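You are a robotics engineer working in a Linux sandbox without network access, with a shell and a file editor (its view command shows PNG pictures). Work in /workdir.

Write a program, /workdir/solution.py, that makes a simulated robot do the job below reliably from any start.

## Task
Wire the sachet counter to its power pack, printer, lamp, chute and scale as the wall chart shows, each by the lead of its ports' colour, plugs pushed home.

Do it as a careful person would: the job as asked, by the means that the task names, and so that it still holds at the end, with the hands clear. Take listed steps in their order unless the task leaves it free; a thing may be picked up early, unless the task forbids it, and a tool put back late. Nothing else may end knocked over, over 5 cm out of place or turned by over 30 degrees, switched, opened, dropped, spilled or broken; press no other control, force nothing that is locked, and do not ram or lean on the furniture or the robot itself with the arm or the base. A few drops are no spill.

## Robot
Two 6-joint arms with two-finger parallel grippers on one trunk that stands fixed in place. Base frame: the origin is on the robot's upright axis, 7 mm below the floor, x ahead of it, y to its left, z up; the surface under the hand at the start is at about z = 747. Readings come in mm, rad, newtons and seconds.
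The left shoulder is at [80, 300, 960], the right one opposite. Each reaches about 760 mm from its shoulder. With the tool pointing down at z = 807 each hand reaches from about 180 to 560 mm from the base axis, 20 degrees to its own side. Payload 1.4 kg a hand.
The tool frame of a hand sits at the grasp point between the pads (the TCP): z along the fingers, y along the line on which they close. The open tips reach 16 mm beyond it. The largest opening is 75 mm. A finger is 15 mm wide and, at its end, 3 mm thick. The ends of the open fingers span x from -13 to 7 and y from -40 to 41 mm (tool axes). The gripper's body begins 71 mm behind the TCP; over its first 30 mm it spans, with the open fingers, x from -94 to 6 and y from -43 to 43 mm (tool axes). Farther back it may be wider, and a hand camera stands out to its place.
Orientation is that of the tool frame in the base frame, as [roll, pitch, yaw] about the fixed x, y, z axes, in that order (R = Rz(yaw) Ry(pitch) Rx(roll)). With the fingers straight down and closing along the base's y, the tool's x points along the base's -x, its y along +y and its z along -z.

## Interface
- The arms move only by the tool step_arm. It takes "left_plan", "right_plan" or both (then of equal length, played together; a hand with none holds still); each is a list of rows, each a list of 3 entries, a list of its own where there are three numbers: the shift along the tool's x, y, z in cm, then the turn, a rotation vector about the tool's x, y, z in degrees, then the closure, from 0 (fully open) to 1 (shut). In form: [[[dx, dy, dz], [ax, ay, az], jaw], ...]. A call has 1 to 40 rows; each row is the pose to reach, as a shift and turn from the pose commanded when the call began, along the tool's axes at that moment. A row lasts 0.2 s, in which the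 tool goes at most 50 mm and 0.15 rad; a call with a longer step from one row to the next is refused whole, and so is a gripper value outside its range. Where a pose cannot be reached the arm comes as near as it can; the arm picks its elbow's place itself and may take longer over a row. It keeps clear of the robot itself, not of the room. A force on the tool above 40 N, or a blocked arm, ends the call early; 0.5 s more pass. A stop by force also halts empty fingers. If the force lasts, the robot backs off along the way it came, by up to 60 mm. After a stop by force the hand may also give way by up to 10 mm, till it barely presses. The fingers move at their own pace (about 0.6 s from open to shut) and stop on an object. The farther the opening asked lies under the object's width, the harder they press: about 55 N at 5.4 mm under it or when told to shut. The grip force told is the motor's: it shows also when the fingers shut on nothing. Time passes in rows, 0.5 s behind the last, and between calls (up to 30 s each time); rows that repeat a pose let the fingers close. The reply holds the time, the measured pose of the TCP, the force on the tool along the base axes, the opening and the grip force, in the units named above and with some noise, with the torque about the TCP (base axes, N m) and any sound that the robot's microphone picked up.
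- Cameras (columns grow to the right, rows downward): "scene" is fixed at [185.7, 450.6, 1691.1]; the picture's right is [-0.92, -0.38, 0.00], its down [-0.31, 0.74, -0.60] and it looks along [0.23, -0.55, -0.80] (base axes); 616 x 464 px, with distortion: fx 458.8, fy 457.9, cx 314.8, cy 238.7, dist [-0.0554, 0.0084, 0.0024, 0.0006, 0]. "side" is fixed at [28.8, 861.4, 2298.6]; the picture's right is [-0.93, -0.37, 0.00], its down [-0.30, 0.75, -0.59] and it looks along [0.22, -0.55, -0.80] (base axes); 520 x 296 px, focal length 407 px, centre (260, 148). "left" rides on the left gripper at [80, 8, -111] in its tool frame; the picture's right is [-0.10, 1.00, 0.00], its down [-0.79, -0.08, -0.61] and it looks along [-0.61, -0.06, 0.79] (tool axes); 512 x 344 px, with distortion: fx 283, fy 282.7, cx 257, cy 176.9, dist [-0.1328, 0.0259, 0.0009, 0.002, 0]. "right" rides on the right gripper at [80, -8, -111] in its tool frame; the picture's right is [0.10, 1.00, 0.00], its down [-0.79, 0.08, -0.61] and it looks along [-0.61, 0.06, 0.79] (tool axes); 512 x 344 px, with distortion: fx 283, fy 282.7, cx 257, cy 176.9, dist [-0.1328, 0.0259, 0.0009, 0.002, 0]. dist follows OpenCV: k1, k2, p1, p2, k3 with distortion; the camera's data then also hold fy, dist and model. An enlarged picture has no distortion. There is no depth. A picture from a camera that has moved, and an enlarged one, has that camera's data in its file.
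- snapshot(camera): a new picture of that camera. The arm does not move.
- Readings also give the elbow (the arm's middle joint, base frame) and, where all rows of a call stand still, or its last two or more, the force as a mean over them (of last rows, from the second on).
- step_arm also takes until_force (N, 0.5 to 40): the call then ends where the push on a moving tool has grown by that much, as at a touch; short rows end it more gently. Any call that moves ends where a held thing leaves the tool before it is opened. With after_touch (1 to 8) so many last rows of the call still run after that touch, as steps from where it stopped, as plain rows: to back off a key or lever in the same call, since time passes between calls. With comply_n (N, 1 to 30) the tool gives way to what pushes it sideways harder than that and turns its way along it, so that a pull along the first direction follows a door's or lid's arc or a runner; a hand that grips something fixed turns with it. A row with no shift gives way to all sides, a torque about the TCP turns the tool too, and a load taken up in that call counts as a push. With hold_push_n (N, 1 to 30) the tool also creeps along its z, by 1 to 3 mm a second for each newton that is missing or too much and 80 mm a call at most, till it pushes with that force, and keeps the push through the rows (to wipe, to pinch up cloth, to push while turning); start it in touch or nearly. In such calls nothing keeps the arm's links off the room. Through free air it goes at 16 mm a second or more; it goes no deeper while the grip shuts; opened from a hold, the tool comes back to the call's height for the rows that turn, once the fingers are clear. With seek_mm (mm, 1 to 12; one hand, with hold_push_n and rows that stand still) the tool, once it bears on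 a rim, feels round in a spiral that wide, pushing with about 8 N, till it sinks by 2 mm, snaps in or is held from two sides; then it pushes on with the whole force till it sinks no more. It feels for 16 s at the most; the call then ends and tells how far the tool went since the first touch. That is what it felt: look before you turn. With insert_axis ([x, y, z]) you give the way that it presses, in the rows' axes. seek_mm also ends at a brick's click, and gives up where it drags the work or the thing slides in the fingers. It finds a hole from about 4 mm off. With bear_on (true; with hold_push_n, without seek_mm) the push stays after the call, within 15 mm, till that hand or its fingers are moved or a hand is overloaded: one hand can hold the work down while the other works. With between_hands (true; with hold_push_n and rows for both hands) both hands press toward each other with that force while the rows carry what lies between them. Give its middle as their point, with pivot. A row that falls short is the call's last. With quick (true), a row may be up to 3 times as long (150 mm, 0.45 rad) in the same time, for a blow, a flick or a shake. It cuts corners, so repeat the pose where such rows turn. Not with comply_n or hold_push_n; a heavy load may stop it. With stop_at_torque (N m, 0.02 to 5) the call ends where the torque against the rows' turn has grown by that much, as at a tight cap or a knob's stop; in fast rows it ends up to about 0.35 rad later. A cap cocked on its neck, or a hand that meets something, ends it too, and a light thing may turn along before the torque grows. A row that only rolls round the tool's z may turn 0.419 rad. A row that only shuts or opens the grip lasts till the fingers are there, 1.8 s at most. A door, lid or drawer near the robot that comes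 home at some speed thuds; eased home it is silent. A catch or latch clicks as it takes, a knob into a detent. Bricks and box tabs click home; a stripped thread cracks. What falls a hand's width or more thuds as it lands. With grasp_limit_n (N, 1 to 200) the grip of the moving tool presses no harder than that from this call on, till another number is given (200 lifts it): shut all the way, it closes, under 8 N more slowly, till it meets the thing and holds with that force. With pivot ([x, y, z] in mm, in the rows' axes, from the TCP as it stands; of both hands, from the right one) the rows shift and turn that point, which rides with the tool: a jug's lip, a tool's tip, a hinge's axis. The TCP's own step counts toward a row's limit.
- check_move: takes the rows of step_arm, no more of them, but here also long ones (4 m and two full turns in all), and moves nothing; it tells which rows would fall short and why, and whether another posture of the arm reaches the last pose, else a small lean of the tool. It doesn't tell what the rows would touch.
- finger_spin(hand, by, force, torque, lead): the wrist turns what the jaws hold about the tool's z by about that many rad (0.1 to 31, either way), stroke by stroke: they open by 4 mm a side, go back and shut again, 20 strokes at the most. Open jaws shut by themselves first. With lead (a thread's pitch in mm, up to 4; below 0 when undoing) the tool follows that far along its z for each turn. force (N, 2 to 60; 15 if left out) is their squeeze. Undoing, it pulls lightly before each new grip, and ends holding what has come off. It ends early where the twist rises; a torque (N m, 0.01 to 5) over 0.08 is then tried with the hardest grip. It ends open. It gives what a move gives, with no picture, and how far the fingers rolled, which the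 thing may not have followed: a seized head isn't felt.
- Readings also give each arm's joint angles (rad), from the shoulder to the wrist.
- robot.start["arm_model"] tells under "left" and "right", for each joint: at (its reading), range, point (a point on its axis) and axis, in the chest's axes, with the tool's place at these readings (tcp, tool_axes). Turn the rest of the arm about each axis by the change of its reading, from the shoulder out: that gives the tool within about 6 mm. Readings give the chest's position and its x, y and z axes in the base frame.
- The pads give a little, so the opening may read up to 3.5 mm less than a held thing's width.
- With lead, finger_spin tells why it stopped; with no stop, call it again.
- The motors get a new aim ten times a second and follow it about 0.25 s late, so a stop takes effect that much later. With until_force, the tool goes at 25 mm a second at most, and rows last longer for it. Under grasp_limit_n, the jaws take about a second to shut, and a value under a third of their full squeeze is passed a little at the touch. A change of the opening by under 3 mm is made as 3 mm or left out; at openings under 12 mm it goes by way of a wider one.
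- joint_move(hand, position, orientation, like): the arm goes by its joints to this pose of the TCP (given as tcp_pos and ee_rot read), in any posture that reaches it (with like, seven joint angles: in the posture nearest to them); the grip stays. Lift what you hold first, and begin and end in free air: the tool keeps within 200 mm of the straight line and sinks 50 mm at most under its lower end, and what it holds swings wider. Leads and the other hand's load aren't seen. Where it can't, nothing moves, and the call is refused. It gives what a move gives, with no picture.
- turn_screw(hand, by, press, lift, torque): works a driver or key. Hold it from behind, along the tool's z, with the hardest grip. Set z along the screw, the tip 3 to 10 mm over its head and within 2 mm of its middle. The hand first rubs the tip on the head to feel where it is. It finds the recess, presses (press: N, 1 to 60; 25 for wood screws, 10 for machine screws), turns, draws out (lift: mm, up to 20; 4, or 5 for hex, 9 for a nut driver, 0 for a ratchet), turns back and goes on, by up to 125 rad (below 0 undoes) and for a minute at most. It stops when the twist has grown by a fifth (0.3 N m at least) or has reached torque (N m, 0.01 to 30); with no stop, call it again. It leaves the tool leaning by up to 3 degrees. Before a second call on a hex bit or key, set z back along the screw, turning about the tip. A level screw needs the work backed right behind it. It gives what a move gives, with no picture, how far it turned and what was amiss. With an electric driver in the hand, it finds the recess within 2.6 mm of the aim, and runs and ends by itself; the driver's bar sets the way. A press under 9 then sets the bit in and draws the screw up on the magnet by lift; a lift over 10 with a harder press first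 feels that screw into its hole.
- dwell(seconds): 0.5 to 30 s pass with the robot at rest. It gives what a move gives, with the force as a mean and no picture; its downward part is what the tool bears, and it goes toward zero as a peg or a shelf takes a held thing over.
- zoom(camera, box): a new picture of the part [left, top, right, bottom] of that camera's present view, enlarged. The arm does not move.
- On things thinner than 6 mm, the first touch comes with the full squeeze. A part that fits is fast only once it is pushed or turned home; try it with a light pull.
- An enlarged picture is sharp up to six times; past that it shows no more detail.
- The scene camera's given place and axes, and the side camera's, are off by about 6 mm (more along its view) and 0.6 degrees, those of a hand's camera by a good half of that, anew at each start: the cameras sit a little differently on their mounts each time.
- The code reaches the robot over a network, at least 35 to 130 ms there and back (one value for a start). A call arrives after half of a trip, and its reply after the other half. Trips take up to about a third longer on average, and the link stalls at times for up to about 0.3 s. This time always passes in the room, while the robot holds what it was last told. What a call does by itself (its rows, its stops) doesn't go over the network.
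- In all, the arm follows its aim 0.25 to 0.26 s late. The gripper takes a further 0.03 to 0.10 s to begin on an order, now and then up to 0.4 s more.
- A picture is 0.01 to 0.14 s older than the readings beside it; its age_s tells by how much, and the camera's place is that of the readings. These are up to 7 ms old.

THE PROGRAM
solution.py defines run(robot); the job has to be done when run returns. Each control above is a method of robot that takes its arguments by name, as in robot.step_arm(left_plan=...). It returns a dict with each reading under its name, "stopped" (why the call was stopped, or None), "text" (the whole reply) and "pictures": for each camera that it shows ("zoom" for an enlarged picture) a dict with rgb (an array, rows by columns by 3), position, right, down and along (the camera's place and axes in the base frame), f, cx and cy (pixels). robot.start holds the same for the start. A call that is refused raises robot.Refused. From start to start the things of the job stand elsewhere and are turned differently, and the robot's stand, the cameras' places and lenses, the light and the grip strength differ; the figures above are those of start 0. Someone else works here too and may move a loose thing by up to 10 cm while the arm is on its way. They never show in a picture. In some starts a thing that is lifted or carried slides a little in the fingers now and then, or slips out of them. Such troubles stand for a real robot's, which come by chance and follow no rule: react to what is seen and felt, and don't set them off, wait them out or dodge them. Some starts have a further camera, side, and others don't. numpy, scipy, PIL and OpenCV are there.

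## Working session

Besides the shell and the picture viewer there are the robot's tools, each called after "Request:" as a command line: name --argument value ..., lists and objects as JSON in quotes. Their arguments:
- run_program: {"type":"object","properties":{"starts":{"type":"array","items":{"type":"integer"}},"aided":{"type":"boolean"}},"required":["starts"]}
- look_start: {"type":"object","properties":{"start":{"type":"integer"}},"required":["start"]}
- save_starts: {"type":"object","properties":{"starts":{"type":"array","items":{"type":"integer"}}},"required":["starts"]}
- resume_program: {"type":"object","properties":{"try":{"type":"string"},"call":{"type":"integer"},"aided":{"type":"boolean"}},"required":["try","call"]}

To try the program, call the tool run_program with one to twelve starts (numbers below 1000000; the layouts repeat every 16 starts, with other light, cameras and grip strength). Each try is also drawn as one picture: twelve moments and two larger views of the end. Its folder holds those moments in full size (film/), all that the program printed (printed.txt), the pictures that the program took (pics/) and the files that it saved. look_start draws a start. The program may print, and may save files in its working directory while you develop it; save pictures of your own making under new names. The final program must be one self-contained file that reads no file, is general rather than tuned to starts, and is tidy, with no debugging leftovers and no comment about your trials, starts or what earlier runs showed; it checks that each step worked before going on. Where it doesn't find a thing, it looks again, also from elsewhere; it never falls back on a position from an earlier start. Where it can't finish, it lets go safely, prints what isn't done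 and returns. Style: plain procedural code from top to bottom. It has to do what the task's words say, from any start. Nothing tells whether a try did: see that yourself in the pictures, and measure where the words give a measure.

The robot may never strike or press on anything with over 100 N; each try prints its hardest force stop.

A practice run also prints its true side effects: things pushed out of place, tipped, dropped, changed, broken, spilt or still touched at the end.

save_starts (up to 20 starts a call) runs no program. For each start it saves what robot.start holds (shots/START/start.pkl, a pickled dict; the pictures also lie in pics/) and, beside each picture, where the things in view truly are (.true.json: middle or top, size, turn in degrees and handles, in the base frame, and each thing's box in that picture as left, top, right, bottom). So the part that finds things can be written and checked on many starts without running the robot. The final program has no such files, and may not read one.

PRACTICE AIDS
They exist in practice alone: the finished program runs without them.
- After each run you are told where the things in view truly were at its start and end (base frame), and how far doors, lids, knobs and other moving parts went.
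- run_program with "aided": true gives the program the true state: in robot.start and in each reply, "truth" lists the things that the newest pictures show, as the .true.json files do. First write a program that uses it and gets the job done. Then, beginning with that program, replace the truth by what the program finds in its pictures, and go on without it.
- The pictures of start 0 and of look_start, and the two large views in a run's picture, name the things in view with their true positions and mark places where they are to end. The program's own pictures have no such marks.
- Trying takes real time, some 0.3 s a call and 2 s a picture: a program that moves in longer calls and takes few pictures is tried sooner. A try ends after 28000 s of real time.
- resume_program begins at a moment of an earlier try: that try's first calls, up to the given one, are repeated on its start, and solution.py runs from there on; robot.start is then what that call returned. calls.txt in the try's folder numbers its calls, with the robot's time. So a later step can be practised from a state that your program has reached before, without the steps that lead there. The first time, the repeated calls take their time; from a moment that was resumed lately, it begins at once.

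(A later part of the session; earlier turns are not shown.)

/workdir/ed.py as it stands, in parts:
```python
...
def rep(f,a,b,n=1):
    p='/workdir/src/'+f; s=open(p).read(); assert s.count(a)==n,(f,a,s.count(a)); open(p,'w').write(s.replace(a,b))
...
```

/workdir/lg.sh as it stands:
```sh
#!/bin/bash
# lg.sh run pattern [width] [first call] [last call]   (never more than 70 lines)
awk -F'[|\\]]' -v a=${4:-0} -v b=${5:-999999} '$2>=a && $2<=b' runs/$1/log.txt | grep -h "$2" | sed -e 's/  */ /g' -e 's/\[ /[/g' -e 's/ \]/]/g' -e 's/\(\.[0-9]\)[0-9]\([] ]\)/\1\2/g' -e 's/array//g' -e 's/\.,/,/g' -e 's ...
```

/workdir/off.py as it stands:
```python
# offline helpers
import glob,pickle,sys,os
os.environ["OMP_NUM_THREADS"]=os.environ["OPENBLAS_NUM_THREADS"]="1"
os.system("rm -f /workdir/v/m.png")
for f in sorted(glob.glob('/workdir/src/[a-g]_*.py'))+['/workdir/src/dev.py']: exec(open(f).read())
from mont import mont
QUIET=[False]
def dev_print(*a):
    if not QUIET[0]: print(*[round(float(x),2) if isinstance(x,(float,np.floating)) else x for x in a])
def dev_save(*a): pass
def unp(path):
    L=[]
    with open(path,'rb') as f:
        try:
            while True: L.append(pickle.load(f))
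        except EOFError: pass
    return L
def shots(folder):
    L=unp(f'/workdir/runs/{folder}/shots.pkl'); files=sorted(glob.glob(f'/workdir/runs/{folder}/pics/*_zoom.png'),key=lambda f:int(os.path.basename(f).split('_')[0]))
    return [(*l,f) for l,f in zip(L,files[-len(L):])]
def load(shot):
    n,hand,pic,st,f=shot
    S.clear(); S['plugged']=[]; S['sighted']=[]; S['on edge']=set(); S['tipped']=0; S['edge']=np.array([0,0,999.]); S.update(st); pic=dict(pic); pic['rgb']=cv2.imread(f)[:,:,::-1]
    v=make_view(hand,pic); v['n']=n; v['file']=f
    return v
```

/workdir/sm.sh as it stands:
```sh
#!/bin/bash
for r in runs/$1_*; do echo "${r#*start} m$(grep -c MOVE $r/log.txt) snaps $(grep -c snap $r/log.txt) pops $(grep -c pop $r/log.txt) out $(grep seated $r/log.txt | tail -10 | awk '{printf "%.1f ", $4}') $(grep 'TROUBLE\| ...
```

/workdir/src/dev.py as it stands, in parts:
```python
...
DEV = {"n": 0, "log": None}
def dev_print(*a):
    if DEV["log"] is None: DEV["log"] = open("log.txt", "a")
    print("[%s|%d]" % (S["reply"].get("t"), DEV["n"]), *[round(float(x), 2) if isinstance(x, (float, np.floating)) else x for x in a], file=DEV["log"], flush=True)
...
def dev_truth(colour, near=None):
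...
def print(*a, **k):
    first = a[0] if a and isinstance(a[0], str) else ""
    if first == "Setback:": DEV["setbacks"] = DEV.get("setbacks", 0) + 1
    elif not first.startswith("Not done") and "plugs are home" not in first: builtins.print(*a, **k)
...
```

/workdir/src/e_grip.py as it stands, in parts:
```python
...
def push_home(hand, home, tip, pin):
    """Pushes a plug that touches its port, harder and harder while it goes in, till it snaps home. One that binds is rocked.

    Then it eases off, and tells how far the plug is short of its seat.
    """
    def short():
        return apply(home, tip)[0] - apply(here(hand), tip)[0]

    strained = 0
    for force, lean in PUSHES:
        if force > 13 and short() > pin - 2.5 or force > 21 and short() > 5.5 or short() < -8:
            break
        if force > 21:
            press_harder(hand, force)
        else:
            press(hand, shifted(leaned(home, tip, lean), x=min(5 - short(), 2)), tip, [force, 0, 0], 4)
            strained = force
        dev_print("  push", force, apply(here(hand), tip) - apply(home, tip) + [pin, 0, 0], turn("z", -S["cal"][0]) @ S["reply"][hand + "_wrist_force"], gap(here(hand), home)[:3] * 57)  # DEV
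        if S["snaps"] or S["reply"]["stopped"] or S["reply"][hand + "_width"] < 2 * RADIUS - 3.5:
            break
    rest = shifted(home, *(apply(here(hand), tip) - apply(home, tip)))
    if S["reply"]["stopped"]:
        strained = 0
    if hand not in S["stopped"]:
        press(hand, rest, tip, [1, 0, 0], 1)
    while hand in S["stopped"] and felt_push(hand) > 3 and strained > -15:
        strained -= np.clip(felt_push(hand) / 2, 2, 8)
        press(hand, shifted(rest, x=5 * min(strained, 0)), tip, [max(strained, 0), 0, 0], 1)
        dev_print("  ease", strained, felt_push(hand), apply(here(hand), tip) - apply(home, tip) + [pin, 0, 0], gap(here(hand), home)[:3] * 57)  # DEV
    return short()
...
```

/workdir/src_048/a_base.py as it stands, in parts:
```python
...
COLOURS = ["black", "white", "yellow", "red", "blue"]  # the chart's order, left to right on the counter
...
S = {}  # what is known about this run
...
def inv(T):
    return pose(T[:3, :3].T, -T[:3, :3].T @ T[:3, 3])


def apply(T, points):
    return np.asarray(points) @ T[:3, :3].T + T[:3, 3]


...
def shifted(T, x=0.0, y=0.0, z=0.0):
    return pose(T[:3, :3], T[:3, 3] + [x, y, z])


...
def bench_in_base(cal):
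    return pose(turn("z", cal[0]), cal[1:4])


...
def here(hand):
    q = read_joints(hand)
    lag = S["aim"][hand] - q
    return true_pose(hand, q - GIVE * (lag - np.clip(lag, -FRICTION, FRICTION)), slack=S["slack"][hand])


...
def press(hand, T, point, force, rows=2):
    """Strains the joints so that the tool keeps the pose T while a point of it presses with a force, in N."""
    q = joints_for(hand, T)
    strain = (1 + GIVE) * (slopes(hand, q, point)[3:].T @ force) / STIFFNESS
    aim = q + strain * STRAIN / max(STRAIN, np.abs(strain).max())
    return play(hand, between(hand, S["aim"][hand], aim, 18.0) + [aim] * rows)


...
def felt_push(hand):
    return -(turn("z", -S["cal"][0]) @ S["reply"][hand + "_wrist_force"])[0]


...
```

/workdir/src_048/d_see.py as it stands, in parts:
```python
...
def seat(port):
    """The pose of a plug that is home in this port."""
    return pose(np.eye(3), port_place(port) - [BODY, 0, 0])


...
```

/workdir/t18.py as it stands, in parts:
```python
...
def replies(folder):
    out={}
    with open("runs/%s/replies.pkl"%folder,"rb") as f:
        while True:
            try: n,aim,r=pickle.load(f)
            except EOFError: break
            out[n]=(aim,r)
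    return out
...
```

```bash
cd /workdir && mkdir -p src_048 && cp src/[a-f]_*.py src/dev.py src_048/ && ./sm.sh 048; ./mv.sh 048_start3047; for r in runs/048_*; do echo -n "${r#*start}: "; grep laid $r/log.txt | awk '{printf "%d ", $3}'; echo; done
```

```text
3005 m13 snaps 10 pops 0 out 1.0 0.5 0.2 -1.6 1.0 -0.1 1.8 0.4 1.9 0.4  274 white plug does not go in;
3021 m16 snaps 10 pops 0 out 3.3 0.3 0.6 -1.4 0.2 0.2 1.2 -0.3 1.6 2.4  536 black plug does not go in;
3023 m20 snaps 10 pops 0 out -1.4 0.1 -0.3 1.1 0.4 1.4 -0.7 -0.0 2.9 0.6  
3028 m20 snaps 10 pops 0 out 1.3 0.6 0.0 1.4 0.8 1.9 1.7 0.1 1.9 0.1  612]    >> ['stopped in row 3 (left hand;612 left arm did not get through;
3029 m14 snaps 10 pops 0 out -1.9 0.7 0.1 1.0 1.0 1.0 0.8 -0.1 1.7 1.4  
3030 m19 snaps 10 pops 0 out -1.4 0.9 2.2 -0.5 0.8 1.0 2.4 0.2 1.1 0.8  379 another lead is in way of red one;408 another lead is in way of red one;
3031 m22 snaps 10 pops 0 out 2.3 0.7 1.4 -1.0 0.7 0.6 1.9 0.6 1.0 0.7  
3032 m18 snaps 10 pops 0 out -1.5 0.1 0.5 1.4 0.8 1.1 1.6 0.2 0.3 0.6  
3035 m23 snaps 10 pops 0 out -1.8 0.4 0.3 1.1 1.1 1.9 0.9 -0.1 1.3 0.7  677 another lead is in way of blue one;
3037 m13 snaps 10 pops 0 out -1.1 1.0 0.3 -1.1 1.0 0.7 2.4 0.5 1.5 0.6  
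3047 m20 snaps 10 pops 0 out 1.6 0.4 0.6 1.1 2.0 1.3 1.6 1.1 1.7 0.5  641]    >> ['stopped in row 1 (left hand;658 white plug does not go in;981 fingers do not hold blue lead;
3051 m18 snaps 10 pops 0 out -1.3 0.4 1.6 1.1 1.7 0.4 1.1 0.1 2.3 0.4  

[94] l red 8 b150 -58,-169,-90>-164,-187,-100 122 
[135] r red 8 b0 -108,-323,-55 2 
[182] l red 3 b150 -122,-53,72>-196,-158,80 54 
[218] r red 3 b135 -213,-128,73>-253,-268,80 35 
[255] r red 3 b0 -220,-137,75 6 
[308] l black 5 b0 -70,250,135>-150,315,60 105 
[346] l black 5 b0 -144,321,80 2 
[396] l black 0 b0 -215,-34,-100 6 
[445] l white 6 b0 -113,253,65 83 
[504] l white 1 b150 -101,-6,-59>-236,163,-80 60 
[543] l white 1 b45 -203,58,-51>-132,54,-60 23 
[581] r yellow 7 b0 -209,-241,-40 120 
[629] l white 1 b0 -107,8,-45 129  ! white plug does not go in
[689] l white 1 b0 -68,50,-5 2 
[738] r blue 9 b60 -145,-165,-97>-120,-276,-80 141 
[782] l yellow 2 b0 -215,48,30 12 s12
[860] r blue 9 b0 -88,-320,-45 98 s24
[961] r blue 4 b315 -100,-304,123>-75,-395,100 179  ! MISS blue lead
[1005] r blue 4 b0 -188,-15,100>-230,-85,60 102 
[1050] r blue 4 b0 -240,-84,70 6 
3005: 62 62 
3021: 62 62 62 24 24 
3023: 62 62 62 62 24 62 62 62 62 24 
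3028: 62 62 62 62 62 24 24 62 62 
3029: 24 62 62 62 
3030: 62 62 62 62 62 24 24 
3031: 62 62 62 62 62 62 62 24 62 24 24 62 
3032: 62 62 62 62 62 62 62 24 
3035: 62 62 24 62 24 62 62 62 62 62 62 24 
3037: 62 24 62 
3047: 62 62 62 62 24 62 62 62 
3051: 62 62 62 62 24 62 62 
```

```bash
cd /workdir && ./lg.sh 048_start3047 ">>\|TROUBLE\|shut\|held\|push\|touch\|ease" 170 629 662; ./lg.sh 048_start3028 ">>\|TROUBLE\|MOVE\|shut\|laid" 170 590 620; python3 - <<'E'
from off import *
for f in ('048_start3047','048_start3031'):
    R=unp(f'runs/{f}/replies.pkl'); S.update(unp(f'runs/{f}/shots.pkl')[-1][3]); last={}
    for k,aim,r in R:
        S['reply']=r
        for c in COLOURS:
            for x in dev_truth(c):
                if x[0]>-19 and abs(x[2])<12:
                    key=(c,abs(x[1])<120)
                    if key not in last or abs(last[key][-1][1]-x[0])>0.45: last.setdefault(key,[]).append((k,round(x[0],1)))
    for k,v in last.items(): print(f[9:],k,v[-6:])
E
```

```text
[641] >> ['stopped in row 1 (left hand): the force on the tool passed its limit at 40 N (the readings are from after the stop); the commanded pose is now the measured one
[641] shut 16.0 -0.54
[646] held [0.5 -1.6 -0.2 3.0 0.2 -0.8] 16.0
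[653] touch [-0.1 0.2 -0.2]
[654] push 5 [0.2 2.6 -0.5] [-8.3 1.3 1.5] [0.1 0.2 -0.1]
[655] push 9 [0.7 3.6 -0.0] [-12.1 2.1 1.2] [0.6 0.3 0.0]
[656] push 13 [1.0 4.3 -0.1] [-18.8 2.4 3.9] [0.9 0.2 0.2]
[657] ease 5.0 5.7 [0.9 2.7 -0.2] [0.7 0.3 0.1]
[658] ease 2.1 2.0 [0.5 1.6 -0.7] [0.2 0.5 -0.2]
[658] TROUBLE the white plug does not go in
[600] MOVE left blue 4 behind 0 [([-181, -153, 115.]), ([-230, -160, 100.])] grip [-0.3 -0.4 -0.9] 39 
[609] shut 17.9 -0.5
[612] >> ['stopped in row 3 (left hand): the held thing left the tool; the commanded pose is now the measured one']
[612] TROUBLE the left arm did not get through
3047 ('red', False) [(158, -18.2), (159, -14.1), (160, -10.0)]
3047 ('red', True) [(281, -14.8), (282, -18.2), (283, -14.1), (284, -9.0), (285, -6.0), (286, -2.9)]
3047 ('black', False) [(369, 1.4), (370, 4.3), (371, 6.7), (372, 8.6), (373, 9.6), (374, 13.7)]
3047 ('black', True) [(418, -7.9), (419, -4.0), (420, -3.0), (421, -0.9), (422, 0.1), (423, 4.2)]
3047 ('white', False) [(479, 3.1), (480, 4.1), (481, 5.1), (482, 8.2), (483, 9.2), (551, 8.2)]
3047 ('yellow', False) [(602, -18.3), (603, -15.3), (604, -12.2), (605, -10.2), (607, -6.1)]
3047 ('white', True) [(653, -5.9), (710, -9.9), (713, -4.9), (714, -3.0), (715, -2.0), (716, 1.9)]
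3047 ('yellow', True) [(804, -7.1), (805, -4.2), (807, -3.2), (809, -2.2), (811, -1.2), (834, -0.3)]
3047 ('blue', False) [(938, -18.4), (939, -16.5), (1078, -17.0), (1078, -16.5)]
3047 ('blue', True) [(1079, -17.4), (1081, -16.2), (1099, -17.2), (1109, -15.2), (1110, -9.1), (1111, -5.0)]
3031 ('red', False) [(163, -15.7), (164, -12.7), (165, -9.6)]
3031 ('black', False) [(247, 1.4), (248, 5.5), (249, 7.4), (250, 8.6), (251, 10.6), (253, 14.7)]
3031 ('black', True) [(298, -7.9), (299, -3.0), (300, -2.1), (301, 0.9), (302, 3.0), (303, 6.0)]
3031 ('white', False) [(347, -3.3), (348, 1.8), (349, 4.0), (350, 5.0), (352, 10.1)]
3031 ('white', True) [(397, -7.2), (399, -4.4), (400, -2.5), (402, -0.3), (403, 3.6)]
3031 ('red', True) [(486, -13.2), (487, -10.3), (488, -7.4), (489, -4.2), (490, -2.3), (491, -0.3)]
3031 ('yellow', False) [(555, -13.9), (556, -10.7), (557, -6.6)]
3031 ('yellow', True) [(726, -14.7), (727, -10.6), (728, -7.4), (729, -3.5), (730, -2.5), (731, 1.6)]
3031 ('blue', False) [(1099, -2.7), (1099, -15.4), (1103, -2.7), (1103, -15.4), (1107, -2.7), (1107, -15.4)]
3031 ('blue', True) [(1055, -9.5), (1056, -7.6), (1057, -6.6)]
```

```bash
cd /workdir && cat > t62.py <<'E'
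from off import *
import collections
A=collections.defaultdict(list)
for f in sorted(sum([glob.glob(f'runs/{r}_*') for r in sys.argv[1:]],[])):
    R=unp(f+'/replies.pkl'); cal=unp(f+'/shots.pkl')[-1][3]['cal']; S['cal']=cal; last={}
    for k,aim,r in R:
        for t in r.get('truth') or []:
            if t['name'].endswith('plug'):
                p=apply(inv(bench_in_base(cal)),t['centre'])
                if p[0]>-25 and abs(p[2])<12: last[t['name'][:3],abs(p[1])<120]=np.array(t['centre'])
    n=int(f.split('start')[1])
    for k,v in last.items(): A[n%16,k].append((f[5:8]+'/'+str(n),v,cal[0]))
H=collections.Counter()
for k,v in A.items():
    if len(v)<3: continue
    yaw=np.median([x[2] for x in v]); d=np.array([x[1][0]*np.cos(yaw)+x[1][1]*np.sin(yaw) for x in v]); d-=np.median(d)
    for x,e in zip(v,d):
        H[round(e*2)/2]+=1
        if e<-1.3: print(x[0],k[1],round(e,1),end='; ')
print(); print(sorted(H.items()))
E
python3 t62.py 028 031 032 041 048;  ./lg.sh 048_start3047 ">>\|push\|touch\|ease" 170 280 290
```

```text
032/212 ('blu', True) -2.1; 048/3047 ('red', True) -2.0; 048/3023 ('whi', False) -2.0; 031/203 ('yel', False) -2.0; 041/2999 ('blu', True) -6.2; 
[(-6.0, 1), (-2.0, 4), (-1.0, 69), (-0.5, 2), (0.0, 421), (0.5, 3), (1.0, 19), (3.0, 1)]
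[283] touch [0.2 0.3 -0.0]
[284] push 5 [4.7 0.3 1.1] [-4.3 0.0 -0.3] [-0.0 -0.2 0.1]
[285] push 9 [7.7 0.6 0.6] [-11.6 -0.9 0.5] [-0.1 -0.4 0.0]
[286] >> ['heard: snap']
[286] push 13 [11.1 0.7 0.5] [-14.1 0.0 0.1] [-0. -0.6 -0.2]
```

```bash
cd /workdir && python3 - <<'E'
from ed import *
rep('e_grip.py','''            break
    rest = shifted(home,''','''            break
    if S["snaps"] and force < 21 and not S["reply"]["stopped"]:
        strained = min(force + 3, 20)
        press(hand, shifted(home, x=min(5 - short(), 2)), tip, [strained, 0, 0], 3)
        dev_print("  follow", strained, apply(here(hand), tip) - apply(home, tip) + [pin, 0, 0], felt_push(hand))  # DEV
    rest = shifted(home,''')
rep('e_grip.py','''    Then it eases off, and tells how far the plug is short of its seat.''','''    After the snap it follows through. Then it eases off, and tells how far the plug is short of its seat.''')
E
ls runs/041_start2999; grep seated runs/041_start2999/log.txt | tail -10 | cut -c1-60; cat src/b_cal.py
```

```text
calls.txt
dbg
film
film.png
lens.pkl
log.txt
pics
printed.txt
replies.pkl
shots.pkl
solution.py
[1148.3|966] seated 9 -1.81 [1.38, 1.15, 1.16, 0.51]
[1151.7|970] seated 8 0.03 [1.48, 1.48, 1.48, 0.43]
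[1154.5|974] seated 7 0.26 [1.18, 1.18, 1.14, 0.47]
[1168.5|982] seated 4 2.03 [1.22, 1.26, 1.25, 1.1]
[1171.4|986] seated 3 0.89 [1.39, 1.41, 1.42, 0.57]
[1174.0|990] seated 2 1.08 [1.51, 1.53, 1.54, 0.67]
[1176.6|994] seated 1 1.95 [1.47, 1.47, 1.48, 1.19]
[1179.5|998] seated 0 0.45 [1.31, 1.31, 1.3, 0.51]
[1182.5|1002] seated 6 0.79 [1.48, 1.47, 1.2, 1.12]
[1185.8|1006] seated 5 0.54 [1.35, 1.36, 1.36, 0.53]
# ---------------------------------------------------------------- pictures

def project(view, camera, points):
    local = (np.asarray(points) - camera[:3, 3]) @ camera[:3, :3]
    return view["centre"] + view["f"] * local[..., :2] / np.maximum(local[..., 2:], 1.0)


def sample(image, pixels):
    pixels = np.clip(pixels, -1e4, 1e4).astype(np.float32)
    if pixels.ndim == 2:
        return cv2.remap(image, pixels[None], None, cv2.INTER_LINEAR)[0]
    return cv2.remap(image, pixels, None, cv2.INTER_LINEAR)


def disc(radius):
    return cv2.getStructuringElement(cv2.MORPH_ELLIPSE, (2 * int(radius) + 1,) * 2)


def cover(view, camera, solids, margin):
    """A mask of the pixels that lie within margin of any of these convex solids."""
    mask = np.zeros(view["image"].shape[:2], np.uint8)
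    for points in solids:
        depth = (np.asarray(points) - camera[:3, 3]) @ camera[:3, 2]
        if depth.min() > 10:
            hull = cv2.convexHull(np.round(project(view, camera, points)).astype(np.int32))
            cv2.fillConvexPoly(mask, hull, 1)
            cv2.polylines(mask, [hull], True, 1, 1 + int(2 * margin * view["f"] / depth.mean()))
    return mask


def finger_solids(opening):
    solids = [[[x, s * (opening / 2 + y), z] for z, front, thick in pair for x in (front, 6.5) for y in (0, thick)]
              for s in (-1, 1) for pair in zip(FINGER, FINGER[1:])]
    return solids + [list(itertools.product((-94, 6.5), (-45, 45), (-64, -100)))]


def look(hand, box=WIDE):
    """A picture from the hand's camera, with the camera's place in the bench frame."""
    picture = S["robot"].zoom(camera=hand, box=[int(edge) for edge in box])["pictures"]["zoom"]
    dev_picture(hand, picture)  # DEV
    return make_view(hand, picture)


def given_camera(picture):
    u, _, vt = np.linalg.svd(np.array([picture["right"], picture["down"], picture["along"]]).T)
    return pose(u @ vt, picture["position"])


def make_view(hand, picture):
    view = {"hand": hand, "image": picture["rgb"].astype(np.float32), "f": picture["f"],
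            "centre": np.array([picture["cx"], picture["cy"]]), "slack": S["slack"][hand],
            "q": inverse(hand, given_camera(picture) @ inv(S["given mount"][hand]))}
    view["camera"] = view_camera(view, S["cal"])
    fingers = cover(view, camera_mount(hand), finger_solids(S["reply"][hand + "_width"]), 1.2)
    view["free"] = (1 - fingers).astype(np.float32)
    return view


def view_camera(view, cal):
    return true_pose(view["hand"], view["q"], cal, view["slack"]) @ camera_mount(view["hand"], cal)


def look_at(hand, point, reach):
    """An enlarged picture that shows at least reach mm around a bench-frame point."""
    lens = S["lens"][hand]
    local = apply(inv(here(hand) @ camera_mount(hand)), point)
    ray = local[:2] / max(local[2], 1.0)
    middle = np.array([lens["cx"], lens["cy"]]) + lens["f"] * ray * (1 + lens["dist"][0] * min(ray @ ray, 1.0))
    size = np.array(lens["rgb"].shape[1::-1])
    half = size * min(0.5, lens["f"] * reach / max(local[2], 1.0) / size[1])
    middle = np.clip(middle, half, size - half)
    return look(hand, np.r_[middle - half, middle + half])


def colourness(image, colour):
    """A measure that is higher on things of this colour than around them."""
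    r, g, b = np.moveaxis(image + 8, -1, 0)
    mean = (r + g + b) / 3
    if colour == "white":
        return np.log(np.minimum(np.minimum(r, g), b))
    if colour == "black":
        return -np.log(np.maximum(np.maximum(r, g), b))
    return {"red": r - g, "blue": b - (r + 2 * g) / 3, "yellow": np.minimum(r, g) - b}[colour] / mean


# ---------------------------------------------------------------- calibration

def find_finger_tips(view, brightness, mount, opening):
    y, z = np.meshgrid(np.arange(-20, 20, 0.125), np.arange(-32, 28, 0.125))
    ky, kz = np.meshgrid(np.arange(-40, 41) * 0.125, np.arange(-40, 41) * 0.125)
    inside = ((np.abs(ky) < 0.5) & (kz < -0.9)).astype(np.uint8)
    outside = ((np.abs(np.hypot(ky, kz + 1) - 3.2) < 0.3) & (kz > -1.5)).astype(np.uint8)
    tips = []
    for s in (-1, 1):
        grid = np.dstack([0 * y + FINGER_TIP[0], s * (opening / 2 + FINGER_TIP[1] + y), FINGER_TIP[2] + z])
        pixels = project(view, mount, grid)
        patch = cv2.GaussianBlur(sample(brightness, pixels), (0, 0), 1.2)
        light, dark = cv2.erode(patch, outside, borderValue=0), cv2.dilate(patch, inside, borderValue=255)
        at = np.unravel_index(np.argmax(light - dark), patch.shape)
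        if light[at] < 1.3 * dark[at]:
            return None
        tip = (np.abs(y - y[at]) < 2.5) & (np.abs(z - z[at]) < 2.2) & (patch < (light[at] + dark[at]) / 2)
        end = np.nonzero(tip.sum(1) >= 5)[0].max()
        tips.append(pixels[end, round(np.nonzero(tip[end - 5:end])[1].mean())])
    return np.array(tips)


def calibrate_mount(hand):
    """Finds how the camera sits on the hand from where it sees the open fingertips."""
    given, pictures = S["given mount"][hand], []
    S["opening"][hand] = OPEN
    for y, pitch in ((300, 5), (220, 0), (260, 50), (330, 60), (180, 10)):
        goal = inverse(hand, tool(0, pitch, [280 + pitch, y * SIDE[hand], 950 + pitch]))
        play(hand, between(hand, S["aim"][hand], goal) + [goal])
        view = look(hand, (130, 62, 382, 232))
        pictures.append(view["image"].max(2) / np.percentile(view["image"], 80) * 120)
        opening = S["reply"][hand + "_width"]
        tips = find_finger_tips(view, np.max(pictures, 0), given, opening) if len(pictures) > 1 else None
        if tips is not None:
            points = [[FINGER_TIP[0], s * (opening / 2 + FINGER_TIP[1]), FINGER_TIP[2]] for s in (-1, 1)]
            fit = least_squares(lambda x: np.r_[3 * (project(view, nudge(given, x), points) - tips).ravel(),
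                                                x / [0.004, 0.004, 0.004, 4, 4, 4]], np.zeros(6), x_scale="jac")
            dev_print("mount", hand, fit.x, fit.cost)  # DEV
            if fit.cost < 15:
                S["mount"][hand] = nudge(given, fit.x)
                return
    raise Trouble("the %s camera does not show its fingertips" % hand)


def port_place(port, cal=None):
    """Ports 0 to 4 are the counter's, 5 to 9 those of the devices, both in the order of COLOURS."""
    return np.array([0.0, (S["cal"] if cal is None else cal)[PORT_Y + port], 0.0])


def match_plate(view, camera, place, colour, blur):
    """Compares the picture with a port's plate. Gives the normal equations for the camera's nudge."""
    sight = place - camera[:3, 3]
    depth = sight @ camera[:3, 2]
    if depth < 30 or sight[0] < 0.4 * np.linalg.norm(sight):
        return None
    pixel = depth / view["f"]
    step = max(0.3, 0.6 * pixel, 0.4 * blur)
    count = int((PLATE + 2.2 + blur) / step)
    y, z = np.meshgrid(np.arange(-count, count + 1) * step, np.arange(-count, count + 1) * step)
    points = place + np.dstack([0 * y, y, z])
    pixels = project(view, camera, points)
    seen = sample(view["free"], pixels) > 0.99
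    if seen.mean() < 0.2:
        return None
    patch = sample(view["image"], pixels)
    if blur:
        share = cv2.GaussianBlur(seen.astype(np.float32), (0, 0), blur / step)
        patch = cv2.GaussianBlur(patch * seen[..., None], (0, 0), blur / step) / np.maximum(share, 1e-3)[..., None]
    soft = np.sqrt(blur ** 2 + (0.9 * pixel) ** 2 + 0.2 ** 2)
    rim, hole = box_distance(y, z, PLATE, PLATE, 1.6) / soft, box_distance(y, z, *HOLE[colour]) / soft
    thin = min(1, 0.3 / soft)
    shapes = np.dstack([ndtr(-rim), thin * np.exp(-rim ** 2 / 2), ndtr(-hole), thin * np.exp(-hole ** 2 / 2)])
    along_z, along_y = (part[seen] for part in np.gradient(shapes, step, axis=(0, 1)))
    basis = np.dstack([shapes, 1 + 0 * y, y / 100, z / 100])[seen]
    patch, rays, weight = patch[seen], points[seen] - camera[:3, 3], np.ones(seen.sum())
    for _ in range(3):
        ridge = np.diag([1, 1, 1, 1, 0, 1, 1]) * 2e-4 * len(basis)
        solver = np.linalg.inv(basis.T @ (basis * weight[:, None]) + ridge) @ (basis.T * weight)
        paints = solver @ patch
        rest = patch - basis @ paints
        error = np.linalg.norm(rest, axis=1)
        scale = max(3 * np.median(error), 0.15 * np.linalg.norm(paints[:4], axis=1).max(), 1.0)
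        weight = 1 / (1 + (error / scale) ** 2) ** 2
    H, b = np.zeros((6, 6)), np.zeros(6)
    for channel in range(3):
        gy, gz = along_y @ paints[:4, channel], along_z @ paints[:4, channel]
        slope = np.c_[-(gy * rays[:, 1] + gz * rays[:, 2]) / rays[:, 0], gy, gz]
        J = np.c_[np.cross(rays, slope), slope]
        J -= basis @ (solver @ J)
        H += J.T @ (J * weight[:, None])
        b += J.T @ (weight * rest[:, channel])
    signal = (basis[:, :4] @ paints[:4]).var(0).sum()
    noise = (weight * error ** 2).sum() / weight.sum()
    trust = step ** 2 / ((noise + 4) * 12 * soft ** 2)
    trust /= 1 + trust * (H[4, 4] + H[5, 5]) / 2 * (0.08 + 0.1 * pixel) ** 2
    return {"H": H * trust, "b": b * trust, "quality": signal / (signal + np.mean(error ** 2)),
            "seen": seen.mean(), "paint": paints[0] + paints[4]}


def find_counter(view):
    """The camera's rough place in the bench frame, from the counter's three coloured plates."""
    hsv = cv2.cvtColor(cv2.GaussianBlur(view["image"], (0, 0), 0.8) / 255, cv2.COLOR_RGB2HSV)
    blobs = []
    for hue in HUE.values():
        mask = (np.abs(wrap(hsv[..., 0] - hue)) < 22) & (hsv[..., 1] > 0.42) & (view["free"] > 0)
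        outlines = cv2.findContours(mask.astype(np.uint8), cv2.RETR_EXTERNAL, cv2.CHAIN_APPROX_NONE)[0]
        solid = [cv2.moments(o) for o in outlines if cv2.contourArea(o) > max(50, 0.85 * cv2.contourArea(cv2.convexHull(o)))]
        blobs.append([(m["m10"] / m["m00"], m["m01"] / m["m00"], np.sqrt(m["m00"])) for m in solid])
    best, best_camera = 3.0, None
    for trio in map(np.array, itertools.product(*blobs)):
        pixels, spacing = trio[:, :2], np.linalg.norm(trio[0, :2] - trio[2, :2]) / 2
        if np.linalg.norm(pixels[1] - pixels.mean(0)) > 0.1 * spacing or not 1.3 < spacing / trio[1, 2] < 2.5:
            continue
        ray = np.r_[(pixels[0] - view["centre"]), view["f"]] * PORT_PITCH / spacing
        guess = pose(view["camera"][:3, :3], -view["camera"][:3, :3] @ ray)
        places, spread = [port_place(port) for port in (2, 3, 4)], np.array([0.1, 0.05, 0.2, 100, 100, 100])
        fit = least_squares(lambda x: np.r_[3 * (project(view, nudge(guess, x), places) - pixels).ravel(), x / spread],
                            np.zeros(6), x_scale="jac")
        camera = nudge(guess, fit.x)
        for blur in (3, 2, 2, 1, 1, 0):
            plates = [match_plate(view, camera, port_place(port), COLOURS[port], blur) for port in range(blur > 1, 5)]
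            plates = [plate for plate in plates if plate]
            H = np.diag(spread ** -2) + sum(plate["H"] for plate in plates)
            camera = nudge(camera, np.linalg.solve(H, sum(plate["b"] for plate in plates) - gap(camera, guess) / spread ** 2))
        quality = sum(plate["quality"] for plate in plates)
        if quality > best:
            best, best_camera = quality, camera
    return best_camera


def camera_slopes(view, cal):
    """How the view's camera moves with each entry of the calibration."""
    camera, slopes = view_camera(view, cal), np.zeros((6, len(cal)))
    for entry in [*range(4), *range(HAND_AT[view["hand"]], HAND_AT[view["hand"]] + 10)]:
        slopes[:, entry] = gap(view_camera(view, cal + 1e-5 * np.eye(len(cal))[entry]), camera) / 1e-5
    return slopes


def learn_camera(view, camera):
    """Takes a roughly known place of the camera into the calibration."""
    cal, noise = S["cal"], np.diag([0.01, 0.01, 0.01, 3.0, 3.0, 3.0]) ** 2
    for _ in range(4):
        J = camera_slopes(view, cal)
        gain = S["doubt"] @ J.T @ np.linalg.inv(J @ S["doubt"] @ J.T + noise)
        cal = S["cal"] + gain @ (gap(camera, view_camera(view, cal)) + J @ (cal - S["cal"]))
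    S["cal"], S["doubt"] = cal, S["doubt"] - gain @ J @ S["doubt"]
    view["camera"] = camera


def aim_at_plates(view, ports, reach=22):
    """Turns the view's camera so that the coloured plates fall roughly where they are seen."""
    y, z = np.meshgrid(np.arange(-reach - 19.0, reach + 20), np.arange(-reach - 19.0, reach + 20))
    total, used = np.zeros(y.shape), []
    for port in ports:
        pixels = project(view, view["camera"], port_place(port) + np.dstack([0 * y, y, z]))
        if COLOURS[port % 5] in HUE and sample(view["free"], pixels).mean() > 0.7:
            patch = np.clip(colourness(sample(view["image"], pixels), COLOURS[port % 5]), 0.2, 0.7)
            total += cv2.blur(patch, (27, 27)) - cv2.blur(patch, (39, 39))
            used.append(port_place(port))
    if used:
        row, column = np.unravel_index(np.argmax(total[19:-19, 19:-19]), (2 * reach + 1,) * 2)
        wanted = np.mean(used, 0) - view["camera"][:3, 3]
        seen = wanted + [0, column - reach, row - reach]
        view["camera"] = nudge(view["camera"], np.r_[np.cross(seen, wanted) / (wanted @ wanted), 0, 0, 0])


def learn_plates(view):
    """Fits the view to the plates found so far and takes the result into the calibration."""
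    size = len(PRIOR)
    prior = np.diag(np.r_[np.zeros(size), np.array([0.002, 0.004, 0.002, 0.5, 0.5, 0.7]) ** -2])
    prior[:size, :size] = np.linalg.inv(S["doubt"])
    J = np.c_[camera_slopes(view, S["cal"]), np.eye(6)]
    expected, camera, change = view_camera(view, S["cal"]), view["camera"], np.zeros(size + 6)
    for blur in (4, 3, 2, 1, 0, 0):
        H, b, good = prior.copy(), np.zeros(size + 6), 0
        for port in S["found"]:
            plate = match_plate(view, camera, port_place(port, S["cal"] + change[:size]), COLOURS[port % 5], blur)
            if plate and plate["seen"] > 0.5 and plate["quality"] > (0.3 if blur else 0.65) and (port % 5 or blur < 3):
                A, now = J.copy(), gap(camera, expected)
                A[4, PORT_Y + port] -= 1
                now[4] -= change[PORT_Y + port]
                H += A.T @ plate["H"] @ A
                b += A.T @ (plate["b"] + plate["H"] @ now)
                good += 1
        change = np.linalg.solve(H, b)
        camera = nudge(expected, J @ change)
    dev_print("learn", view["hand"], good, round(change @ prior @ change, 1), J @ change * [57, 57, 57, 1, 1, 1])  # DEV
    if good < 2 or change @ prior @ change > 60:
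        return False
    S["cal"], S["doubt"] = S["cal"] + change[:size], np.linalg.inv(H)[:size, :size]
    view["camera"] = camera
    return True


def find_device_ports(view):
    """Looks along the row, on both sides of the counter, for the plates that are still missing."""
    ys = np.arange(-520.0, 521.0)
    y, z = np.meshgrid(ys, np.arange(-18.0, 19.0))
    pixels = project(view, view["camera"], np.dstack([0 * y, y, z]))
    strip, free = sample(view["image"], pixels), sample(view["free"], pixels)
    usable = (cv2.blur(free, (37, 37))[18] > 0.97) & (np.abs(ys) > 2.7 * PORT_PITCH)
    usable &= np.abs(ys - view["camera"][1, 3]) < -0.9 * view["camera"][0, 3]
    for port in sorted(set(range(5, 10)) - set(S["found"])):
        colour = COLOURS[port - 5]
        measure = colourness(strip, colour)
        score = np.where(usable, (cv2.blur(measure, (27, 27)) - cv2.blur(measure, (37, 37)))[18], -1)
        if colour == "white":
            score = np.where(usable, (cv2.blur(measure, (23, 15)) - cv2.blur(measure, (13, 5)))[18], -1)
        for _ in range(3):
            if score.max() <= 0:
                break
            place = np.array([0, ys[np.argmax(score)], 0])
            score[np.abs(ys - place[1]) < 15] = -1
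            for blur in (2, 1, 1, 0, 0):
                plate = match_plate(view, view["camera"], place, colour, blur)
                if not plate:
                    break
                place[1:] -= np.linalg.solve(plate["H"][4:, 4:] + 0.1 * np.eye(2), plate["b"][4:])
            if plate and plate["quality"] > 0.75 and abs(place[2]) < 3 and name_colour(plate["paint"]) == colour:
                S["cal"][PORT_Y + port] = place[1]
                S["found"].append(port)
                dev_print("port", colour, place, plate["quality"])  # DEV
                break


def name_colour(rgb):
    hue, saturation, value = cv2.cvtColor(np.float32(np.clip(rgb, 1, 255) / 255)[None, None], cv2.COLOR_RGB2HSV)[0, 0]
    if saturation > 0.45 and value > 0.15:
        return min(HUE, key=lambda colour: abs(wrap(hue - HUE[colour])))
    return "white" if value > 0.35 else "black"


def calibrate_arm(hand):
    """Finds the counter, then looks at the row of ports from many sides."""
    s = SIDE[hand]
    S["opening"][hand] = 10.0
    for y, heading, pitch in ((90, 0, 45), (60, -25, 45), (160, 15, 45), (0, 0, 38), (120, -10, 52)):
        goal = inverse(hand, tool(heading * s, pitch, [330, y * s, 930]))
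        play(hand, between(hand, S["aim"][hand], goal) + [goal])
        view = look(hand)
        camera = find_counter(view)
        if camera is not None:
            learn_camera(view, camera)
            if learn_plates(view):
                break
    else:
        raise Trouble("the %s camera does not find the counter" % hand)
    find_device_ports(view)
    tour = [(-130, -60, 90, 0, 40), (-75, -70, 50, 0, 52), (-130, -90, 75, 40, 40), (-130, 30, 75, 35, 30),
            (-75, 70, 50, 0, 52), (-130, 150, 75, -40, 45), (-130, 200, 80, 0, 45), (-75, 240, 50, 0, 52),
            (-130, 200, 75, 35, 45), (-140, 310, 90, -30, 30), (-130, 290, 80, 0, 45)]
    for x, y, z, heading, pitch in tour:
        goal = tool(heading * s, pitch, [x, y * s, z])
        if room_at(hand, goal, 10.0) < 8:
            continue
        travel(hand, goal)
        view = look(hand)
        aim_at_plates(view, S["found"])
        if learn_plates(view):
            find_device_ports(view)
```

```bash
cd /workdir && cat src/d_see.py; cat lint.py
```

```text
# ---------------------------------------------------------------- finding the plugs

def lying(x, y, heading, radius=RADIUS):
    """The pose of a plug, or of a piece of cord, that lies on the table."""
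    return pose(turn("z", np.radians(heading)), [x, y, TABLE + radius])


def heading_of(plug):
    return bearing(plug[:2, 0])


def seat(port):
    """The pose of a plug that is home in this port."""
    return pose(np.eye(3), port_place(port) - [BODY, 0, 0])


def cord_start(port):
    """Where the cord leaves a plug that is home in this port."""
    return port_place(port) - [2 * BODY + BOOT, 0, 0]


def ring(x, half_y, half_z, radius):
    angles = np.radians(np.arange(5, 360, 10))
    c, s = np.cos(angles), np.sin(angles)
    return np.c_[0 * c + x, (half_y - radius) * np.sign(c) + radius * c, (half_z - radius) * np.sign(s) + radius * s]


def plug_solids(colour):
    """The body, the boot and the pin of a plug, each as its rear ring followed by its front ring."""
    half, (thin, thick) = WIDTH[colour] / 2, BOOT_RADII
    section = (half, RADIUS, RADIUS if half == RADIUS else CORNER)
    return [np.r_[ring(-BODY, *section), ring(BODY, *section)],
            np.r_[ring(-BODY - BOOT, thin, thin, thin), ring(-BODY, thick, thick, thick)],
            np.r_[ring(BODY, *PIN_SECTION[colour]), ring(BODY + PIN[colour] - 1, *PIN_SECTION[colour])]]


def map_grid():
    x, y = np.meshgrid(np.arange(MAP_CORNER[0], -3), np.arange(MAP_CORNER[1], -MAP_CORNER[1]))
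    return np.dstack([x, y, 0 * x + TABLE + 5])


def to_edge(points):
    """How far points lie inside the table's slanting front edge."""
    return S["edge"][2] - np.asarray(points)[..., :2] @ S["edge"][:2]


def top_view(view, grid):
    """A view as seen from above: its log ratio to the bare table nearby, what is seen and what is bare."""
    pixels, eye = project(view, view["camera"], grid), view["camera"][:3, 3]
    share = (eye[2] + S["cal"][3] - TRUNK_MIDDLE - TRUNK_HALF) / (eye[2] - grid[0, 0, 2])
    past_trunk = apply(bench_in_base(S["cal"]), eye + max(share, 0.0) * (grid - eye))[..., 0] > TRUNK_FRONT + 5
    seen = (sample(view["free"], pixels) > 0.99) & past_trunk & (to_edge(grid) > 6)
    if seen.sum() < 2000:
        raise Trouble("the %s camera does not see the table" % view["hand"])
    shade = np.log(sample(cv2.GaussianBlur(view["image"], (0, 0), 0.7), pixels) + 4)
    shade = (shade - np.median(shade[seen], axis=0)) * seen[..., None]
    grey = shade.mean(2)
    level = cv2.medianBlur(np.uint8(np.clip(128 + 100 * grey, 0, 255)), 61) / 100 - 1.28
    bare = np.uint8(seen & (np.ptp(cv2.blur(shade, (3, 3)), axis=2) < 0.1) & (np.abs(grey - level) < 0.1) & (level > -0.7))
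    bare = cv2.morphologyEx(cv2.medianBlur(bare, 3), cv2.MORPH_OPEN, disc(4))
    weight = np.float32(bare * (np.abs(grey - level) < 0.06))
    ground = cv2.GaussianBlur(shade * weight[..., None], (0, 0), 14) / (cv2.GaussianBlur(weight, (0, 0), 14) + 1e-4)[..., None]
    return shade, ground, seen, bare


def find_edge(views):
    """Fits a line to where the bare table ends at the front left."""
    grid = map_grid()
    _, _, seen, bare = (np.sum(part, axis=0) for part in zip(*[top_view(view, grid) for view in views]))
    left, lines = (grid[..., 1] > 2 * PORT_PITCH) & (seen > 0), []
    for angle in np.radians(np.arange(0, 60, 0.5)):
        normal = np.array([-np.cos(angle), np.sin(angle)])
        votes = np.bincount(np.int32(grid[left][:, :2] @ normal), bare[left] / seen[left] - 0.5)
        step = np.correlate(np.pad(votes, 25), np.repeat([1, -1], 25))
        lines.append((step.max(), *normal, np.argmax(step)))
    S["edge"] = np.array(max(lines)[1:])
    dev_print("edge", max(lines))  # DEV


def raised(points, eye, colour):
    """Moves points of the top view up their lines of sight, to where a plugged cord hangs."""
    ports = [port_place(port)[:2] for port in ports_of(colour)]
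    true = points
    for _ in range(3 * bool(ports)):
        out = np.clip((cdist(true[:, :2], ports).min(1) - 2 * BODY - BOOT) / HANG, 0, 1)
        true = points + (eye - points) * (-points[:, 2] * (1 - out) ** 3 * (1 + 3 * out) / (eye[2] - points[:, 2]))[:, None]
    return true


def solid_parts(mask, sure):
    """The patches of a mask that hold enough sure points."""
    labels = cv2.connectedComponents(np.uint8(mask))[1]
    return mask & (np.bincount(labels.ravel(), sure.ravel())[labels] > 30)


def map_sheet(view, grid):
    """How much each point of a top view looks like each lead, where the leads are, and how well it is seen."""
    shade, ground, seen, _ = top_view(view, grid)
    seated = [apply(seat(port), solid) for port in S["plugged"] for solid in plug_solids(COLOURS[port % 5])[:2]]
    weights = (grid[..., 0] > WEIGHTS[0]) & (grid[..., 1] > port_place(5)[1] + WEIGHTS[1])
    loose = seen & ~weights & (sample(cover(view, view["camera"], seated, 3), project(view, view["camera"], grid)) == 0)
    grey = shade.mean(2)
    dark = cv2.morphologyEx(np.where(seen, grey, -3), cv2.MORPH_CLOSE, disc(14)) - grey
    ridge, light = (grey - cv2.morphologyEx(np.where(seen, grey, 3), cv2.MORPH_OPEN, disc(size)) for size in (4, 16))
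    r, g, b = rgb = np.moveaxis(shade - ground, -1, 0)
    layers = {"black": np.minimum(-rgb.max(0), dark + 0.1), "white": np.minimum(rgb.min(0), light) + np.minimum(0.6 * ridge, 0.09),
              "yellow": np.minimum(r, g) - b, "red": r - np.maximum(g, b), "blue": b - (r + 2 * g) / 3}
    redder = layers["red"] > layers["yellow"]
    layers.update(red=layers["red"] * redder, yellow=layers["yellow"] * ~redder)
    layers = {colour: np.float32(layer / CONTRAST[colour] * loose) for colour, layer in layers.items()}
    masks = {colour: (layer > np.maximum(0.4, 0.5 * cv2.dilate(layer, disc(3)))) & (grid[..., 0] < -9) for colour, layer in layers.items()}
    masks["black"] &= layers["black"] > 0.7
    masks["white"] &= (ridge > 0.08) | (layers["white"] > 0.75)
    masks = {colour: solid_parts(mask, layers[colour] > (1.0 if colour == "black" else 0.45)) for colour, mask in masks.items()}
    inner = np.minimum(cv2.distanceTransform(np.uint8(seen), cv2.DIST_L2, 3), 30)
    return layers, masks, inner / np.linalg.norm(grid - view["camera"][:3, 3], axis=2) ** 2


def make_map(views):
    """For each colour, how much each square mm of the table looks like that lead, and the lead's points."""
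    grid, layers, clouds = map_grid(), {}, {}
    sheets, masks, worths = zip(*[map_sheet(view, grid) for view in views])
    best = np.max(worths, axis=0)
    for colour in COLOURS:
        layers[colour] = np.max([sheet[colour] * (worth == best) for sheet, worth in zip(sheets, worths)], axis=0)
        points = np.concatenate([raised(grid[mask[colour] & (worth > 0.8 * best)], view["camera"][:3, 3], colour)
                                 for view, mask, worth in zip(views, masks, worths)])
        clouds[colour] = np.unique(np.round(points / 2) * 2, axis=0)
    return layers, clouds


def trace(cloud, start, end=None):
    """The middle line of a lead in steps of STEP mm, from start to end, or as far as it is seen."""
    points = np.r_[[start], np.unique(cloud[:, :2], axis=0), [start if end is None else end]]
    spans = cdist(points, points)
    cost, before = dijkstra(np.where(spans < 200, 0.1 + spans + spans ** 2 / 3, 0), indices=0, return_predecessors=True)
    before, followed = np.maximum(before, 0), np.zeros(len(points))
    for point in np.argsort(cost):
        span = spans[point, before[point]]
        followed[point] = followed[before[point]] + min(span, 10 - span)
    chain = [np.argmax(followed) if end is None else len(points) - 1]
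    while chain[0]:
        chain.insert(0, before[chain[0]])
    near = np.exp(-(spans[chain] / 6) ** 2)
    line = near @ points / near.sum(1, keepdims=True)
    run = np.r_[0, np.cumsum(np.linalg.norm(np.diff(line, axis=0), axis=1))]
    return np.array([np.interp(np.arange(0, run[-1] + 1, STEP), run, part) for part in line.T]).T


def cord_at(cloud, place, heading):
    """The pose of the piece of cord nearest to place that points about along heading, or None."""
    for reach in (12, 12, 12):
        points = cloud[np.linalg.norm(cloud[:, :2] - place, axis=1) < reach, :2]
        if len(points) < 8:
            return None
        place = points.mean(0)
    spreads, axes = np.linalg.eigh(np.cov(points.T))
    if spreads[0] > 2.6 ** 2 or spreads[1] < 5.5 ** 2:
        return None
    return lying(*place, heading + wrap(2 * (bearing(axes[:, 1]) - heading)) / 2, CORD)


def plug_pattern(colour, heading):
    """Weights that add up to 1 over a plug with its cord and bare table around it. A pin may pass for white."""
    x, y = np.meshgrid(np.arange(-40, 41), np.arange(-40, 41))
    along, across, _ = np.moveaxis(np.dstack([x, y, 0 * x]) @ turn("z", np.radians(heading)), -1, 0)
    distance = box_distance(along, across, BODY, WIDTH[colour] / 2, 1)
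    clear = (np.abs(along) > BODY + (11 if colour == "white" else 4)) & (np.abs(along) < BODY + 24)
    body = np.clip(-distance - 0.5, 0, 1)
    around = np.clip(3 - np.abs(distance - 4), 0, 1) * ((along > -BODY) | (np.abs(across) > 6))
    cord = np.clip(2.5 - np.abs(across), 0, 1) * clear * (along < 0)
    ahead = (np.abs(across) < 9) * clear * (along > 0)
    return np.float32(0.8 * body / body.sum() + 0.2 * cord / cord.sum() - 0.6 * around / around.sum() - 0.7 * ahead / ahead.sum())


def find_plugs(layers, clouds, colour):
    """The plugs of this colour on the map, the clearest first."""
    layer = np.pad(layers[colour], 52)
    bulk, found = cv2.blur(layer, (11, 11)), []
    patterns = [plug_pattern(colour, heading) for heading in range(0, 360, 5)]
    for _ in range(10):
        row, column = np.unravel_index(np.argmax(bulk), bulk.shape)
        if bulk[row, column] < 0.5:
            break
        part = layer[row - 50:row + 51, column - 50:column + 51] / bulk[row, column]
        part = np.clip(3 * part - (1.5 if colour == "black" else 1.0), 0, 1)
        scores = np.array([cv2.matchTemplate(part, pattern, cv2.TM_CCORR) for pattern in patterns])
        step, dy, dx = np.unravel_index(np.argmax(scores), scores.shape)
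        found.append((scores.max(), lying(*(np.array([column + dx, row + dy]) - 62 + MAP_CORNER), 5 * step)))
        cv2.circle(bulk, (int(column), int(row)), 14, 0, -1)
    plugs = []
    for score, plug in sorted(found, key=lambda entry: -entry[0]):
        if all(np.linalg.norm(plug[:2, 3] - other[:2, 3]) > 16 for other in plugs) and score > 0.5: dev_print("  plug", colour, plug[:2, 3], round(heading_of(plug)), score)  # DEV
        on_lead = np.sum(cdist(clouds[colour][:, :2], [plug[:2, 3]]) < 16) > 30
        if score > (0.71 if on_lead else 0.85) and all(np.linalg.norm(plug[:2, 3] - other[:2, 3]) > 26 for other in plugs):
            plugs.append(plug)
    return plugs


def plug_edges(colour, eye):
    """The edges of a plug that show from eye (in the plug's frame), as short pieces."""
    pieces = []
    for part, solid in enumerate(plug_solids(colour)):
        rear, front = np.split(solid, 2)
        facing = np.sum(np.cross(np.roll(rear, -1, 0) - rear, front - rear) * (eye - rear), axis=1) > 0
        lines = [np.stack([rear, np.roll(rear, -1, 0)], 1)[facing | (eye[0] < rear[0, 0])],
                 np.stack([front, np.roll(front, -1, 0)], 1)[facing | (eye[0] > front[0, 0])],
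                 np.stack([rear, front], 1)[facing != np.roll(facing, 1)]]
        for a, b in np.concatenate(lines):
            points = np.linspace(a, b, 2 + int(np.linalg.norm(b - a) / 1.5))
            pieces += [(part, *pair) for pair in zip(points, points[1:])]
    parts, starts, ends = map(np.array, zip(*pieces))
    rays = starts[:, None] + np.arange(1, 45)[:, None] * eye / np.linalg.norm(eye)
    inside = box_distance(rays[..., 1], rays[..., 2], WIDTH[colour] / 2, RADIUS, RADIUS) < 0
    shown = (parts == 0) | ~(inside & (np.abs(rays[..., 0]) < BODY)).any(1)
    return np.stack([starts, ends])[:, shown]


def edge_field(image):
    """The strength and the doubled direction of the edges in a picture, whatever their contrast."""
    dy, dx = np.gradient(cv2.GaussianBlur(np.log(image + 15), (0, 0), 1.6), axis=(0, 1))
    energy = (dx * dx + dy * dy).sum(2)
    scale = cv2.GaussianBlur(energy, (0, 0), 4) + 4 * np.median(energy) + 1e-5
    return np.dstack([(dx * dx - dy * dy).sum(2), 2 * (dx * dy).sum(2)]) / scale[..., None]


def fit_plug(view, colour, guess, spread):
    """Fits the plug's edges to a view, and tells how well they match.

    spread is how far off the guess may be: roll, pitch and yaw in degrees, then x, y and z,
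    all along the plug's own axes.
    """
    spread = np.r_[np.radians(spread[:3]), spread[3:]]
    field, random = edge_field(view["image"]), np.random.default_rng(0)
    trials, plug = 1.3 * random.normal(size=(3000, 6)), guess
    for blur in (0.9, 0.7, 0.5, 0.4, 0.3, 0.2, 0.2, 0.12, 0.12):
        turns = Rotation.from_rotvec(trials[:, :3] * spread[:3]).as_matrix()
        eye = apply(inv(plug), view["camera"][:3, 3])
        edges = plug_edges(colour, eye)[:, None] @ turns.transpose(0, 2, 1) + (trials[:, 3:] * spread[3:])[:, None]
        starts, ends = project(view, inv(guess) @ view["camera"], edges)
        sigma = blur * view["f"] / np.linalg.norm(eye)
        found = sample(cv2.GaussianBlur(field, (0, 0), sigma), (starts + ends) / 2) * np.hypot(1, sigma / 1.5)
        u, v = np.moveaxis(ends - starts, -1, 0)
        length = np.hypot(u, v) + 1e-6
        match = (((v * v - u * u) * found[..., 0] - 2 * u * v * found[..., 1]) / length).sum(1) / length.sum(1)
        order = np.argsort((trials ** 2).sum(1) / 2 - 30 * match)
        best = trials[order[:40]]
        plug = guess @ nudge(np.eye(4), best[0] * spread)
        trials = np.r_[best, np.repeat(best, 25, 0) + random.normal(size=(1000, 40)) @ (best - best.mean(0)) / 10]
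    dev_fit([view], colour, guess, plug, match[order[0]])  # DEV
    return plug, match[order[0]]


import ast,builtins,sys
src=open(sys.argv[1] if len(sys.argv)>1 else 'solution.py').read(); tree=ast.parse(src)
top=set(dir(builtins)); defs=set()
for n in tree.body:
    if isinstance(n,(ast.FunctionDef,ast.ClassDef)): defs.add(n.name)
    elif isinstance(n,(ast.Import,ast.ImportFrom)): defs|={(a.asname or a.name).split('.')[0] for a in n.names}
    else: defs|={x.id for x in ast.walk(n) if isinstance(x,ast.Name) and isinstance(x.ctx,ast.Store)}
used={x.id for x in ast.walk(tree) if isinstance(x,ast.Name) and isinstance(x.ctx,ast.Load)}
for n in tree.body:
    if isinstance(n,ast.FunctionDef):
        loc={x.id for x in ast.walk(n) if isinstance(x,ast.Name) and isinstance(x.ctx,ast.Store)}|{x.arg for x in ast.walk(n) if isinstance(x,ast.arg)}|{x.name for x in ast.walk(n) if isinstance(x,(ast.FunctionDef,ast.ExceptHandler))}
        ld={x.id for x in ast.walk(n) if isinstance(x,ast.Name) and isinstance(x.ctx,ast.Load)}
        if ld-loc-defs-top: print('undefined in',n.name,ld-loc-defs-top)
        un={v for v in loc-ld-{n.name,None,'_'}}
        if un and not n.name.startswith('dev'): print('unused in',n.name,un)
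print('unused',{d for d in defs-used if not d.startswith('dev')})
```

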